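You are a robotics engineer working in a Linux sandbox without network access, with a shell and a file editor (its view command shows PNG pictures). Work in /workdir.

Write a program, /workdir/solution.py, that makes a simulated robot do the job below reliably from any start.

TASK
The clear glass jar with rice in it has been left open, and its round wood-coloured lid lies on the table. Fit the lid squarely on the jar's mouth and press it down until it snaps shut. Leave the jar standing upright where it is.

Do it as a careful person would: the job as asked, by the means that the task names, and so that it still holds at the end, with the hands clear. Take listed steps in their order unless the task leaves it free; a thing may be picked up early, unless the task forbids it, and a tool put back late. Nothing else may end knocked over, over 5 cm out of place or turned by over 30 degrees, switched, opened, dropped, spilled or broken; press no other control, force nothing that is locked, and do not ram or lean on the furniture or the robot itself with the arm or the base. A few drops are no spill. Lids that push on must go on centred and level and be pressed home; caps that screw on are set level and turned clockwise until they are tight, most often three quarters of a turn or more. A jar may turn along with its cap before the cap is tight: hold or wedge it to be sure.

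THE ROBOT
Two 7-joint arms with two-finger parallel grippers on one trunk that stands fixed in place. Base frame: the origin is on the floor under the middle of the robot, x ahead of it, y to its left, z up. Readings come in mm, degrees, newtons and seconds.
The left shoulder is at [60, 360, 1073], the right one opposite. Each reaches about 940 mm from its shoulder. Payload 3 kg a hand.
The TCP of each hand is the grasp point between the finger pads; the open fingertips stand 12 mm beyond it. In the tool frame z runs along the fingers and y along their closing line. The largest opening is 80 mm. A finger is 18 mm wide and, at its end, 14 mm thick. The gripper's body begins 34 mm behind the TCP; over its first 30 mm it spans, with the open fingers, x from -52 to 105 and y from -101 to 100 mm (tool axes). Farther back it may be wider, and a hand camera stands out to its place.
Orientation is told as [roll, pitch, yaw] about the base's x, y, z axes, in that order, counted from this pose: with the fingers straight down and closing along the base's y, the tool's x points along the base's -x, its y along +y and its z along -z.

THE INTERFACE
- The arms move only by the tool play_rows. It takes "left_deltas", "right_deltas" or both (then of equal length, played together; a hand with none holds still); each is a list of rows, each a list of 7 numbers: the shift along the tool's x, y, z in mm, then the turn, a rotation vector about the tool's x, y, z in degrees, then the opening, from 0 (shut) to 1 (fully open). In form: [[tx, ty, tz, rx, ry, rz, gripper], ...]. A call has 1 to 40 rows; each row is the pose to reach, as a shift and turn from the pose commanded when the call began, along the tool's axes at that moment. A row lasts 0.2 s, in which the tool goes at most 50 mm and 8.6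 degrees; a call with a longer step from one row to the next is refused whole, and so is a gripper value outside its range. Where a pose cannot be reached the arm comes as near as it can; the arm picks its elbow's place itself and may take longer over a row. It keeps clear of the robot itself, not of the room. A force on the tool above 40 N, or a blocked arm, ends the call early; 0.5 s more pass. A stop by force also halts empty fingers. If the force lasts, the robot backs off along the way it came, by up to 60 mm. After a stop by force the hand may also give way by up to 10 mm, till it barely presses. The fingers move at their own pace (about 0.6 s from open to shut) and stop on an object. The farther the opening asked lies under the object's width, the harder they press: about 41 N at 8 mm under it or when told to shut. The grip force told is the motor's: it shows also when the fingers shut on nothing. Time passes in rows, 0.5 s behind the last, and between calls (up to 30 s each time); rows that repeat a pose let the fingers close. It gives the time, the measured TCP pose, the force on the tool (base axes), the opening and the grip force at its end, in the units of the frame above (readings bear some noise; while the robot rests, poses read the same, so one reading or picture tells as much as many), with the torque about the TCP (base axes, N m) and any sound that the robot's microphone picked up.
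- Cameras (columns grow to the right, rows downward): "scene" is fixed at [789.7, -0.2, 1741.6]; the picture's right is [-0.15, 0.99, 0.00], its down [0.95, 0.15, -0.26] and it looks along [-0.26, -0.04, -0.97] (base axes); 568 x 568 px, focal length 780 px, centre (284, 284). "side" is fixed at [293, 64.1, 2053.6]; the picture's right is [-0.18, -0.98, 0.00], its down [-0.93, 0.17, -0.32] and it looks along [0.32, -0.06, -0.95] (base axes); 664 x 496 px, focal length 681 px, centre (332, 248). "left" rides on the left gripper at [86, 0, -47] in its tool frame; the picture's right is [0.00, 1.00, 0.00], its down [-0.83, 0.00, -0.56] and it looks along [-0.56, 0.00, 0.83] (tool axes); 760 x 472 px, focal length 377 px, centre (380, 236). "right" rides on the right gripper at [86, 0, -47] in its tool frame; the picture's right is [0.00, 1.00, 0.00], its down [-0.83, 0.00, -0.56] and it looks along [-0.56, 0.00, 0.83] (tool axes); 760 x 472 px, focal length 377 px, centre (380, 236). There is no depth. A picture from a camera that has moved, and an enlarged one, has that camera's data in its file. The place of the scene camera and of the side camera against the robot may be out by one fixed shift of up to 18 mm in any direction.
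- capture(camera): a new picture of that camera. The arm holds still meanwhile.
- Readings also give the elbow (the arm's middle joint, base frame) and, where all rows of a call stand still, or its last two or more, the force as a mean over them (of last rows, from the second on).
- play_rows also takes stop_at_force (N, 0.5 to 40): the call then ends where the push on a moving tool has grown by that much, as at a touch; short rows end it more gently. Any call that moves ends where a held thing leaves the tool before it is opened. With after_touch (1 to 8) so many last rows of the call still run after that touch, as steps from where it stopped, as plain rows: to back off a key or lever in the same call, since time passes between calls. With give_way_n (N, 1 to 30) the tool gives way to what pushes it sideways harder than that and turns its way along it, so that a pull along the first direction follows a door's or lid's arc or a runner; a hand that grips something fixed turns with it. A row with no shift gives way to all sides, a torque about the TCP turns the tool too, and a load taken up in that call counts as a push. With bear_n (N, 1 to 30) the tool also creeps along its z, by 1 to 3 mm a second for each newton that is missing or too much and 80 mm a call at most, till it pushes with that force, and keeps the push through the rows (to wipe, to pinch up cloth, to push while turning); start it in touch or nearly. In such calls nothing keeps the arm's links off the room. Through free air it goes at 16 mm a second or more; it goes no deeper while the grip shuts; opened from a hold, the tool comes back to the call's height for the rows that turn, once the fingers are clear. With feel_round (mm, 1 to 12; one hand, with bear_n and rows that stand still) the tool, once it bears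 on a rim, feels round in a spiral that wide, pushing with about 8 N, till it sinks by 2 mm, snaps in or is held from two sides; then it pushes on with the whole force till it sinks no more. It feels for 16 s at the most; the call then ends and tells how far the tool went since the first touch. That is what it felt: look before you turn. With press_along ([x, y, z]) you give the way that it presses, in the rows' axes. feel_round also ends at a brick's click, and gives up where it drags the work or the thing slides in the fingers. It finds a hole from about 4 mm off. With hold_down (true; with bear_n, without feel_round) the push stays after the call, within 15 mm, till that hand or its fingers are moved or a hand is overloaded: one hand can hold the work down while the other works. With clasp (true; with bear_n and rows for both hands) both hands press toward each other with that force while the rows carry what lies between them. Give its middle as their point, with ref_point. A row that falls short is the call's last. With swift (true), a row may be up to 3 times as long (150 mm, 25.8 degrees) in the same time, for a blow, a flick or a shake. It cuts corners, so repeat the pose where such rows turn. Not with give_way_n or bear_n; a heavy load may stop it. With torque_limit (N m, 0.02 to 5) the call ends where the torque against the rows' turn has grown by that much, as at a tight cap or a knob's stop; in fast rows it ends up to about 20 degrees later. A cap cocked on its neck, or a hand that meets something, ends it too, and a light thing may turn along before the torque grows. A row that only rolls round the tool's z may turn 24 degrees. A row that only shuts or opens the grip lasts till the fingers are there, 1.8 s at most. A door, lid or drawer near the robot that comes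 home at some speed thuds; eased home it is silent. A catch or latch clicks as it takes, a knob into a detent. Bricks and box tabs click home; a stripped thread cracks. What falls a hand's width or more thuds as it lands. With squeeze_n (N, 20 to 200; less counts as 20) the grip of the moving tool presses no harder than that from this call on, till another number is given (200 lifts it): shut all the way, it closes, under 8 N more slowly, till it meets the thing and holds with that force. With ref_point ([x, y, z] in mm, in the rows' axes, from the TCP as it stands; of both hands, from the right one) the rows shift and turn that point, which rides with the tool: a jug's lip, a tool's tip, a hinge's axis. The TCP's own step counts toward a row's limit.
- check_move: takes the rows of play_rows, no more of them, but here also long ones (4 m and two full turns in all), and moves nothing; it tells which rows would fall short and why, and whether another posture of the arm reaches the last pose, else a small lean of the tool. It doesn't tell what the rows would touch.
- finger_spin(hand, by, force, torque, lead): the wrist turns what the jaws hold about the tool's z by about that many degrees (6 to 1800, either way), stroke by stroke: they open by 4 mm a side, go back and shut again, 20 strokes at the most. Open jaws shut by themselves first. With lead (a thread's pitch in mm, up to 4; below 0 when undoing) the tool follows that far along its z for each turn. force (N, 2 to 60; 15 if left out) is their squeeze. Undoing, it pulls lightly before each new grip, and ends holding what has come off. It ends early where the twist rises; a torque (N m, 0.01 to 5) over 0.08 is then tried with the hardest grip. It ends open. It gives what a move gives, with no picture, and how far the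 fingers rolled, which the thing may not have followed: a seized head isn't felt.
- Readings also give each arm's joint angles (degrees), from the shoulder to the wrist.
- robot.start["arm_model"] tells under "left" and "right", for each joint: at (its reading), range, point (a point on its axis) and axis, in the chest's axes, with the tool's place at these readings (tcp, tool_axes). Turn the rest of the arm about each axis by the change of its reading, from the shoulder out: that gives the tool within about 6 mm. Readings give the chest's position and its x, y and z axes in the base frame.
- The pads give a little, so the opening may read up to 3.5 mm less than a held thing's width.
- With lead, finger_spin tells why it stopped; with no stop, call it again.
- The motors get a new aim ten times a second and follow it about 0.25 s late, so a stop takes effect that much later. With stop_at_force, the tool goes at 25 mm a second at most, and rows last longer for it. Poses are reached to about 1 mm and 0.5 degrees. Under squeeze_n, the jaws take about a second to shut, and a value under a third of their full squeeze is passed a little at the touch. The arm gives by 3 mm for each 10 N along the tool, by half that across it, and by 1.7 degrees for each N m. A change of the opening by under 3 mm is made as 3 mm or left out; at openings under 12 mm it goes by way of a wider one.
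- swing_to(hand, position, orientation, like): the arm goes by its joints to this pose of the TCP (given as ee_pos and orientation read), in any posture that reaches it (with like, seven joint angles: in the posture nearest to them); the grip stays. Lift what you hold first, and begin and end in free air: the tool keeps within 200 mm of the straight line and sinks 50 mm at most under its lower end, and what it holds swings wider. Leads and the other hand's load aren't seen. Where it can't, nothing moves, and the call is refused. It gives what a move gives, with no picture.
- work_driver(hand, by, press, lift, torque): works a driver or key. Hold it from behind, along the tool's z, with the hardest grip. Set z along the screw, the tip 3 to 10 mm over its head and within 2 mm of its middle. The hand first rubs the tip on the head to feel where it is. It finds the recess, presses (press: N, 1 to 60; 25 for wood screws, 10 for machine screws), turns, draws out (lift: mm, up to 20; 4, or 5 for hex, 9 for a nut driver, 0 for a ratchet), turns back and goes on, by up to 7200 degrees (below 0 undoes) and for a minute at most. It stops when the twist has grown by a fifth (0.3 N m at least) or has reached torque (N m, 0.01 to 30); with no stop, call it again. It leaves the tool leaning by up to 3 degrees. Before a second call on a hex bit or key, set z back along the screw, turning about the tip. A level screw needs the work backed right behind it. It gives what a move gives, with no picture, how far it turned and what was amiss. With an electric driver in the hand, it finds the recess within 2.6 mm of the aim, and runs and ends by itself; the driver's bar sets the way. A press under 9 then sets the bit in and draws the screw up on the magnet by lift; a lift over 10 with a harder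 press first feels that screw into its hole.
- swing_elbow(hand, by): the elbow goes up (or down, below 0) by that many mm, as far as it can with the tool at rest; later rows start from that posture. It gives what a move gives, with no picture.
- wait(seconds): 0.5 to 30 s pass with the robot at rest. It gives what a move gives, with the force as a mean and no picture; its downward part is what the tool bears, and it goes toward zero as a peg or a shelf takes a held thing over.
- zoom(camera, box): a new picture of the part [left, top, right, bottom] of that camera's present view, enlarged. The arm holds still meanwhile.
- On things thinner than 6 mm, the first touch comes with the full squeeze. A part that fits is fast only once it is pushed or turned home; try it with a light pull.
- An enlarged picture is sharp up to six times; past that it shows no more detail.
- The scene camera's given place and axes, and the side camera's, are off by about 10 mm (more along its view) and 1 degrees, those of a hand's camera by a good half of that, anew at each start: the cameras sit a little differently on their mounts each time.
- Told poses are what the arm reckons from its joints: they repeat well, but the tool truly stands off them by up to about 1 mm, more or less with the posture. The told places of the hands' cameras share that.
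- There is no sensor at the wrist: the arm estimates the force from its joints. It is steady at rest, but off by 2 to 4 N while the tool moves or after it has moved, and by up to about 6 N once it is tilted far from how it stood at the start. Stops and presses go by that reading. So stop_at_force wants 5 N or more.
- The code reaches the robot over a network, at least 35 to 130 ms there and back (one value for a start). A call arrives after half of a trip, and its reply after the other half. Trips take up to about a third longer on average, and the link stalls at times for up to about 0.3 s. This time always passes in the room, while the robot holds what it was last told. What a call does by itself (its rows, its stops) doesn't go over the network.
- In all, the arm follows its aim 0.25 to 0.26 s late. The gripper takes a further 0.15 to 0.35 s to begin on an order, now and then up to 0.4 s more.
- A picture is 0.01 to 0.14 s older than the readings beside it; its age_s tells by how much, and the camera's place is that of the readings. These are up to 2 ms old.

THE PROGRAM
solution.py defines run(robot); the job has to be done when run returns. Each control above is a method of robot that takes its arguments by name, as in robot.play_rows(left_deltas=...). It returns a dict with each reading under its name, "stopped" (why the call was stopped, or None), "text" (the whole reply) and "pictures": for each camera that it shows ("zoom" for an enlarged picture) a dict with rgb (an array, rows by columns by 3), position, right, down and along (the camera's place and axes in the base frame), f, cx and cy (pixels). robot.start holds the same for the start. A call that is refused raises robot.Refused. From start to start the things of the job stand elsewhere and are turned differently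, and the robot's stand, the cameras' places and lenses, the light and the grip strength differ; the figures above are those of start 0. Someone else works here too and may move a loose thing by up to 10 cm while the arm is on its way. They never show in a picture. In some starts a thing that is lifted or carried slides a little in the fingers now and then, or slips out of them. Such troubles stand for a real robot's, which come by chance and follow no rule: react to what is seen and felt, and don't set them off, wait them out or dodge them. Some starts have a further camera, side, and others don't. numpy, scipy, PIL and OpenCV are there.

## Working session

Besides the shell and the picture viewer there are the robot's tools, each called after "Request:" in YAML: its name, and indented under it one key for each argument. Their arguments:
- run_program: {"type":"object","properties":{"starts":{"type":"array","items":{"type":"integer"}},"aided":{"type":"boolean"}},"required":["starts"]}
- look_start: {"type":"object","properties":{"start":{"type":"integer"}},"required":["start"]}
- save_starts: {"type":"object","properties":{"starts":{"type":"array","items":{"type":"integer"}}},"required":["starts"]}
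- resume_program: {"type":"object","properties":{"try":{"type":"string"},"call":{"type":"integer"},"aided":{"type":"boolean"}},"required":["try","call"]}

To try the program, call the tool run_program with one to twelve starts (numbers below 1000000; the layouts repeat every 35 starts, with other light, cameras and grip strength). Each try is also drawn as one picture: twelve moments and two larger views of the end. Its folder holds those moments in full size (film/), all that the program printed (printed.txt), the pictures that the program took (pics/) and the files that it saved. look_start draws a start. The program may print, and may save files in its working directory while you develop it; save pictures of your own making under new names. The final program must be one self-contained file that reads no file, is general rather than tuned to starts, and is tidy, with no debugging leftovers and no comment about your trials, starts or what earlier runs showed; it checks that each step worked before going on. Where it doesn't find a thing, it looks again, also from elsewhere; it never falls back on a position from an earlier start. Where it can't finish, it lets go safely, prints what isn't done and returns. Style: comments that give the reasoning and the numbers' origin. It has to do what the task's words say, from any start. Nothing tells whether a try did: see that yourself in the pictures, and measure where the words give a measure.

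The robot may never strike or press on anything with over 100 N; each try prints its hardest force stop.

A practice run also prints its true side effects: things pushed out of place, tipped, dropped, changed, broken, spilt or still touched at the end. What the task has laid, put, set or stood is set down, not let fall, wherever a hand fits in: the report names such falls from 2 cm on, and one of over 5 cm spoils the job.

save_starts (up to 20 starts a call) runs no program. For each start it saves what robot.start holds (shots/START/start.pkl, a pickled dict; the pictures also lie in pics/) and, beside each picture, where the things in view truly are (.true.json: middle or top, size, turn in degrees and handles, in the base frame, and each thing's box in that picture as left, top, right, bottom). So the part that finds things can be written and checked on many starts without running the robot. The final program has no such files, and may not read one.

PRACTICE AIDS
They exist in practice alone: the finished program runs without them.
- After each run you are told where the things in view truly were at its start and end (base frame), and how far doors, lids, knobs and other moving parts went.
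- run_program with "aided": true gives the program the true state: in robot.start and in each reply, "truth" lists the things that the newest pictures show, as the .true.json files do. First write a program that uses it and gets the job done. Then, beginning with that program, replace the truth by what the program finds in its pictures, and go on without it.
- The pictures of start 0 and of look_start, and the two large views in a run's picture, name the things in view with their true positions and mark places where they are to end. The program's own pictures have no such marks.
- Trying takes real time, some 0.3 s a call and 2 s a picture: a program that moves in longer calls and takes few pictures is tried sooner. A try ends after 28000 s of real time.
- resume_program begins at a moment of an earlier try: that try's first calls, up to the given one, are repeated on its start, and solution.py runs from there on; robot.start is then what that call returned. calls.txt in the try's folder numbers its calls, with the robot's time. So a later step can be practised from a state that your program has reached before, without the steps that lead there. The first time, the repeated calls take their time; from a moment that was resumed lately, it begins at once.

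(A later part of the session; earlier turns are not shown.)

Request:
run_program:
  starts: [199,200,201,202,203,204,205,206,207,208,209,210]

```text
start 199: the program ran to its end; ended at 107 s after 71 calls; force stops 0; side effects: none; picture: runs/041_start199/film.png
truly, at the start (base frame, mm): glass storage jar middle [758.0, 50.0, 882.0], turned 98.0 degrees; lid middle [750.0, -120.0, 813.0], turned -90.0 degrees
truly, at the end (base frame, mm): glass storage jar middle [758.0, 50.0, 882.0], turned 98.0 degrees; lid middle [758.0, 50.0, 968.0], turned -126.0 degrees
truly, parts that move: left soft finger tip turns from 0 (shut) to 40 (open) degrees: -0 at the start, -0 to -0 on the way, -0 at the end; left soft finger upper link turns from 0 (shut) to 40 (open) degrees: -0.1 at the start, -0.1 to -0.1 on the way, -0.1 at the end
The lid has snapped shut on the jar.

start 200: the program ran to its end; ended at 86 s after 59 calls; force stops 0; side effects: none; picture: runs/041_start200/film.png
truly, at the start (base frame, mm): glass storage jar middle [648.0, 72.0, 882.0], turned -173.0 degrees; lid middle [700.0, -170.0, 813.0], turned -90.0 degrees
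truly, at the end (base frame, mm): glass storage jar middle [648.0, 72.0, 882.0], turned -173.0 degrees; lid middle [648.0, 72.0, 968.0], turned -129.0 degrees
The lid has snapped shut on the jar.

start 201: the program ran to its end; ended at 108 s after 72 calls; force stops 0; side effects: none; picture: runs/041_start201/film.png
truly, at the start (base frame, mm): glass storage jar middle [784.0, 59.0, 882.0], turned 68.0 degrees; lid middle [750.0, -120.0, 813.0], turned -90.0 degrees
truly, at the end (base frame, mm): glass storage jar middle [784.0, 59.0, 882.0], turned 68.0 degrees; lid middle [784.0, 59.0, 968.0], turned -130.0 degrees
The lid has snapped shut on the jar.

start 202: the program ran to its end; ended at 106 s after 71 calls; force stops 0; side effects: none; picture: runs/041_start202/film.png
truly, at the start (base frame, mm): glass storage jar middle [689.0, 164.0, 882.0], turned 135.0 degrees; lid middle [700.0, -70.0, 813.0], turned -90.0 degrees
truly, at the end (base frame, mm): glass storage jar middle [689.0, 164.0, 882.0], turned 135.0 degrees; lid middle [689.0, 164.0, 968.0], turned -125.0 degrees
truly, parts that move: left soft finger tip turns from 0 (shut) to 40 (open) degrees: -0 at the start, -0 to -0 on the way, -0 at the end
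The lid has snapped shut on the jar.

start 203: the program ran to its end; ended at 107 s after 71 calls; force stops 0; side effects: none; picture: runs/041_start203/film.png
truly, at the start (base frame, mm): glass storage jar middle [713.0, 41.0, 882.0], turned 87.0 degrees
truly, at the end (base frame, mm): glass storage jar middle [713.0, 41.0, 882.0], turned 87.0 degrees; lid middle [713.0, 41.0, 968.0], turned -129.0 degrees
truly, parts that move: left soft finger tip turns from 0 (shut) to 40 (open) degrees: -0 at the start, -0 to -0 on the way, -0 at the end; left soft finger upper link turns from 0 (shut) to 40 (open) degrees: -0.1 at the start, -0.1 to -0.1 on the way, -0.1 at the end; left soft finger lower link turns from 0 (shut) to 40 (open) degrees: -0.1 at the start, -0.1 to -0.1 on the way, -0.1 at the end; left soft finger root turns from 0 (shut) to 40 (open) degrees: -0.2 at the start, -0.2 to -0.2 on the way, -0.2 at the end
The lid has snapped shut on the jar.

start 204: the program ran to its end; ended at 82 s after 60 calls; force stops 0; side effects: none; picture: runs/041_start204/film.png
truly, at the start (base frame, mm): glass storage jar middle [728.0, 149.0, 882.0], turned -162.0 degrees; lid middle [700.0, -120.0, 813.0], turned -90.0 degrees
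truly, at the end (base frame, mm): glass storage jar middle [728.0, 149.0, 882.0], turned -162.0 degrees; lid middle [728.0, 149.0, 967.0], turned -106.0 degrees
The lid has snapped shut on the jar.

start 205: the program ran to its end; ended at 123 s after 69 calls; force stops 0; side effects: none; picture: runs/041_start205/film.png
truly, at the start (base frame, mm): glass storage jar middle [663.0, 96.0, 882.0], turned 63.0 degrees; lid middle [750.0, -120.0, 813.0], turned -90.0 degrees
truly, at the end (base frame, mm): glass storage jar middle [663.0, 96.0, 882.0], turned 63.0 degrees; lid middle [663.0, 96.0, 968.0], turned -131.0 degrees
The lid has snapped shut on the jar.

start 206: the program ran to its end; ended at 114 s after 70 calls; force stops 0; side effects: none; picture: runs/041_start206/film.png
truly, at the start (base frame, mm): glass storage jar middle [722.0, 222.0, 882.0], turned -21.0 degrees; lid middle [800.0, -70.0, 813.0], turned -90.0 degrees
truly, at the end (base frame, mm): glass storage jar middle [722.0, 222.0, 882.0], turned -21.0 degrees; lid middle [722.0, 222.0, 968.0], turned -135.0 degrees
The lid has snapped shut on the jar.

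start 207: the program ran to its end; ended at 84 s after 61 calls; force stops 0; side effects: none; picture: runs/041_start207/film.png
truly, at the start (base frame, mm): glass storage jar middle [806.0, 30.0, 882.0], turned 10.0 degrees; lid middle [750.0, -170.0, 813.0], turned -90.0 degrees
truly, at the end (base frame, mm): glass storage jar middle [806.0, 30.0, 882.0], turned 10.0 degrees; lid middle [806.0, 30.0, 968.0], turned -129.0 degrees
The lid has snapped shut on the jar.

start 208: the program ran to its end; ended at 96 s after 67 calls; force stops 0; side effects: none; picture: runs/041_start208/film.png
truly, at the start (base frame, mm): glass storage jar middle [795.0, 128.0, 882.0], turned -159.0 degrees; lid middle [750.0, -170.0, 813.0], turned -90.0 degrees
truly, at the end (base frame, mm): glass storage jar middle [795.0, 128.0, 882.0], turned -159.0 degrees; lid middle [795.0, 128.0, 968.0], turned -137.0 degrees
Setback: the jar seems to have been moved.
The lid has snapped shut on the jar.

start 209: the program ran to its end; ended at 110 s after 71 calls; force stops 0; side effects: none; picture: runs/041_start209/film.png
truly, at the start (base frame, mm): glass storage jar middle [738.0, 37.0, 882.0], turned -134.0 degrees; lid middle [700.0, -120.0, 813.0], turned -90.0 degrees
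truly, at the end (base frame, mm): glass storage jar middle [738.0, 37.0, 882.0], turned -134.0 degrees; lid middle [738.0, 37.0, 968.0], turned -129.0 degrees
truly, parts that move: left soft finger tip turns from 0 (shut) to 40 (open) degrees: -0 at the start, -0 to -0 on the way, -0 at the end; left soft finger upper link turns from 0 (shut) to 40 (open) degrees: -0.1 at the start, -0.1 to -0.1 on the way, -0.1 at the end; left soft finger lower link turns from 0 (shut) to 40 (open) degrees: -0.1 at the start, -0.1 to -0.1 on the way, -0.1 at the end; left soft finger root turns from 0 (shut) to 40 (open) degrees: -0.2 at the start, -0.2 to -0.2 on the way, -0.2 at the end
The lid has snapped shut on the jar.

start 210: the program ran to its end; ended at 84 s after 60 calls; force stops 0; side effects: none; picture: runs/041_start210/film.png
truly, at the start (base frame, mm): glass storage jar middle [724.0, 122.0, 882.0], turned 71.0 degrees; lid middle [750.0, -170.0, 813.0], turned -90.0 degrees
truly, at the end (base frame, mm): glass storage jar middle [724.0, 122.0, 882.0], turned 71.0 degrees; lid middle [724.0, 122.0, 968.0], turned -121.0 degrees
The lid has snapped shut on the jar.
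```

Request:
run_program:
  starts: [211,212,213,214,215,216,217,218,219,220,221,222]

```text
start 211: the program ran to its end; ended at 98 s after 59 calls; force stops 0; side effects: none; picture: runs/042_start211/film.png
truly, at the start (base frame, mm): glass storage jar middle [617.0, 156.0, 882.0], turned 94.0 degrees; lid middle [700.0, -170.0, 813.0], turned -90.0 degrees
truly, at the end (base frame, mm): glass storage jar middle [617.0, 156.0, 882.0], turned 94.0 degrees; lid middle [617.0, 156.0, 968.0], turned -117.0 degrees
The lid has snapped shut on the jar.

start 212: the program ran to its end; ended at 117 s after 70 calls; force stops 0; side effects: none; picture: runs/042_start212/film.png
truly, at the start (base frame, mm): glass storage jar middle [731.0, 198.0, 882.0], turned 104.0 degrees; lid middle [800.0, -120.0, 813.0], turned -90.0 degrees
truly, at the end (base frame, mm): glass storage jar middle [731.0, 198.0, 882.0], turned 104.0 degrees; lid middle [731.0, 198.0, 968.0], turned -128.0 degrees
The lid has snapped shut on the jar.

start 213: the program ran to its end; ended at 119 s after 71 calls; force stops 0; side effects: none; picture: runs/042_start213/film.png
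truly, at the start (base frame, mm): glass storage jar middle [650.0, 51.0, 882.0], turned 157.0 degrees; lid middle [750.0, -120.0, 813.0], turned -90.0 degrees
truly, at the end (base frame, mm): glass storage jar middle [650.0, 51.0, 882.0], turned 157.0 degrees; lid middle [650.0, 51.0, 968.0], turned -125.0 degrees
truly, parts that move: left soft finger tip turns from 0 (shut) to 40 (open) degrees: -0 at the start, -0 to -0 on the way, -0 at the end; left soft finger upper link turns from 0 (shut) to 40 (open) degrees: -0.1 at the start, -0.1 to -0.1 on the way, -0.1 at the end; left soft finger lower link turns from 0 (shut) to 40 (open) degrees: -0.1 at the start, -0.1 to -0.1 on the way, -0.1 at the end; left soft finger root turns from 0 (shut) to 40 (open) degrees: -0.2 at the start, -0.2 to -0.2 on the way, -0.2 at the end
The lid has snapped shut on the jar.

start 214: the program ran to its end; ended at 117 s after 70 calls; force stops 0; side effects: none; picture: runs/042_start214/film.png
truly, at the start (base frame, mm): glass storage jar middle [841.0, 161.0, 882.0], turned -68.0 degrees; lid middle [800.0, -120.0, 813.0], turned -90.0 degrees
truly, at the end (base frame, mm): glass storage jar middle [841.0, 161.0, 882.0], turned -68.0 degrees; lid middle [841.0, 161.0, 968.0], turned -125.0 degrees
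The lid has snapped shut on the jar.

start 215: the program ran to its end; ended at 120 s after 70 calls; force stops 0; side effects: none; picture: runs/042_start215/film.png
truly, at the start (base frame, mm): glass storage jar middle [604.0, 103.0, 882.0], turned -114.0 degrees; lid middle [700.0, -70.0, 813.0], turned -90.0 degrees
truly, at the end (base frame, mm): glass storage jar middle [604.0, 103.0, 882.0], turned -114.0 degrees; lid middle [604.0, 103.0, 967.0], turned -136.0 degrees
truly, parts that move: left soft finger lower link turns from 0 (shut) to 40 (open) degrees: -0.1 at the start, -0.1 to -0.1 on the way, -0.1 at the end; left soft finger root turns from 0 (shut) to 40 (open) degrees: -0.2 at the start, -0.2 to -0.2 on the way, -0.2 at the end; left soft finger tip turns from 0 (shut) to 40 (open) degrees: -0 at the start, -0 to -0 on the way, -0 at the end; left soft finger upper link turns from 0 (shut) to 40 (open) degrees: -0.1 at the start, -0.1 to -0.1 on the way, -0.1 at the end
The lid has snapped shut on the jar.

start 216: the program ran to its end; ended at 83 s after 59 calls; force stops 0; side effects: none; picture: runs/042_start216/film.png
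truly, at the start (base frame, mm): glass storage jar middle [689.0, 140.0, 882.0], turned 19.0 degrees; lid middle [700.0, -120.0, 813.0], turned -90.0 degrees
truly, at the end (base frame, mm): glass storage jar middle [689.0, 140.0, 882.0], turned 19.0 degrees; lid middle [689.0, 140.0, 968.0], turned -112.0 degrees
The lid has snapped shut on the jar.

start 217: the program ran to its end; ended at 87 s after 60 calls; force stops 0; side effects: none; picture: runs/042_start217/film.png
truly, at the start (base frame, mm): glass storage jar middle [708.0, 62.0, 882.0], turned 95.0 degrees; lid middle [700.0, -170.0, 813.0], turned -90.0 degrees
truly, at the end (base frame, mm): glass storage jar middle [708.0, 62.0, 882.0], turned 95.0 degrees; lid middle [708.0, 62.0, 968.0], turned -127.0 degrees
The lid has snapped shut on the jar.

start 218: the program ran to its end; ended at 122 s after 71 calls; force stops 0; side effects: none; picture: runs/042_start218/film.png
truly, at the start (base frame, mm): glass storage jar middle [705.0, 51.0, 882.0], turned -120.0 degrees; lid middle [800.0, -120.0, 813.0], turned -90.0 degrees
truly, at the end (base frame, mm): glass storage jar middle [705.0, 51.0, 882.0], turned -120.0 degrees; lid middle [705.0, 51.0, 967.0], turned -123.0 degrees
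truly, parts that move: left soft finger lower link turns from 0 (shut) to 40 (open) degrees: -0.1 at the start, -0.1 to -0.1 on the way, -0.1 at the end; left soft finger tip turns from 0 (shut) to 40 (open) degrees: -0 at the start, -0 to -0 on the way, -0 at the end; left soft finger upper link turns from 0 (shut) to 40 (open) degrees: -0.1 at the start, -0.1 to -0.1 on the way, -0.1 at the end
The lid has snapped shut on the jar.

start 219: the program ran to its end; ended at 139 s after 81 calls; force stops 0; side effects: none; picture: runs/042_start219/film.png
truly, at the start (base frame, mm): glass storage jar middle [687.0, 0.0, 882.0], turned -125.0 degrees; lid middle [750.0, -170.0, 813.0], turned -90.0 degrees
truly, at the end (base frame, mm): glass storage jar middle [687.0, 0.0, 882.0], turned -125.0 degrees; lid middle [687.0, 0.0, 968.0], turned -136.0 degrees
truly, parts that move: left soft finger tip turns from 0 (shut) to 40 (open) degrees: -0 at the start, -0 to -0 on the way, -0 at the end; left soft finger upper link turns from 0 (shut) to 40 (open) degrees: -0.1 at the start, -0.1 to -0.1 on the way, -0.1 at the end; left soft finger lower link turns from 0 (shut) to 40 (open) degrees: -0.1 at the start, -0.1 to -0.1 on the way, -0.1 at the end
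The lid has snapped shut on the jar.

start 220: the program ran to its end; ended at 113 s after 72 calls; force stops 0; side effects: none; picture: runs/042_start220/film.png
truly, at the start (base frame, mm): glass storage jar middle [795.0, 19.0, 882.0], turned 113.0 degrees; lid middle [750.0, -120.0, 813.0], turned -90.0 degrees
truly, at the end (base frame, mm): glass storage jar middle [795.0, 19.0, 882.0], turned 112.0 degrees; lid middle [795.0, 19.0, 968.0], turned -129.0 degrees
truly, parts that move: left soft finger tip turns from 0 (shut) to 40 (open) degrees: -0 at the start, -0 to -0 on the way, -0 at the end; left soft finger upper link turns from 0 (shut) to 40 (open) degrees: -0.1 at the start, -0.1 to -0.1 on the way, -0.1 at the end; left soft finger lower link turns from 0 (shut) to 40 (open) degrees: -0.1 at the start, -0.1 to -0.1 on the way, -0.1 at the end
The lid has snapped shut on the jar.

start 221: the program ran to its end; ended at 87 s after 59 calls; force stops 0; side effects: none; picture: runs/042_start221/film.png
truly, at the start (base frame, mm): glass storage jar middle [651.0, 180.0, 882.0], turned 123.0 degrees; lid middle [700.0, -70.0, 813.0], turned -90.0 degrees
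truly, at the end (base frame, mm): glass storage jar middle [651.0, 180.0, 882.0], turned 123.0 degrees; lid middle [651.0, 180.0, 968.0], turned -125.0 degrees
The lid has snapped shut on the jar.

start 222: the program ran to its end; ended at 118 s after 72 calls; force stops 0; side effects: none; picture: runs/042_start222/film.png
truly, at the start (base frame, mm): glass storage jar middle [769.0, 10.0, 882.0], turned -66.0 degrees
truly, at the end (base frame, mm): glass storage jar middle [769.0, 10.0, 882.0], turned -66.0 degrees; lid middle [769.0, 10.0, 967.0], turned -126.0 degrees
The lid has snapped shut on the jar.
```

```bash
cd /workdir && cmp core.py solution.py && md5sum solution.py && wc -l solution.py && python -c "import ast;ast.parse(open('solution.py').read());print('ok')" && grep -nE "open\(|imwrite|pickle|truth|np\.save" solution.py; ls runs | tail -3
```

```text
14ec5e9899927755a65aa8d358cd2ecc  solution.py
1173 solution.py
ok
042_start220
042_start221
042_start222
```

View /workdir/runs/042_start222/film.png

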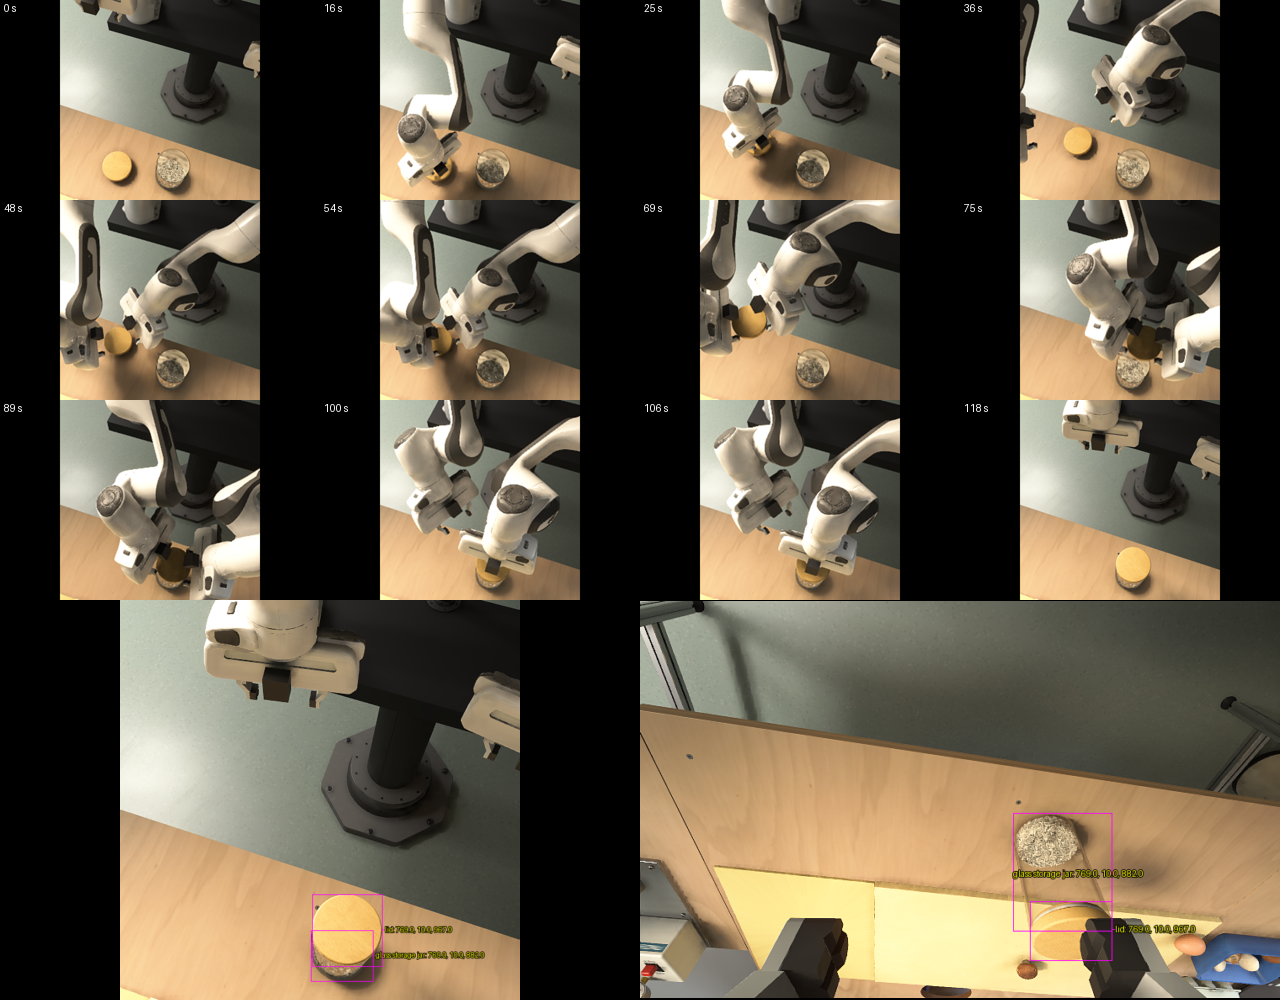

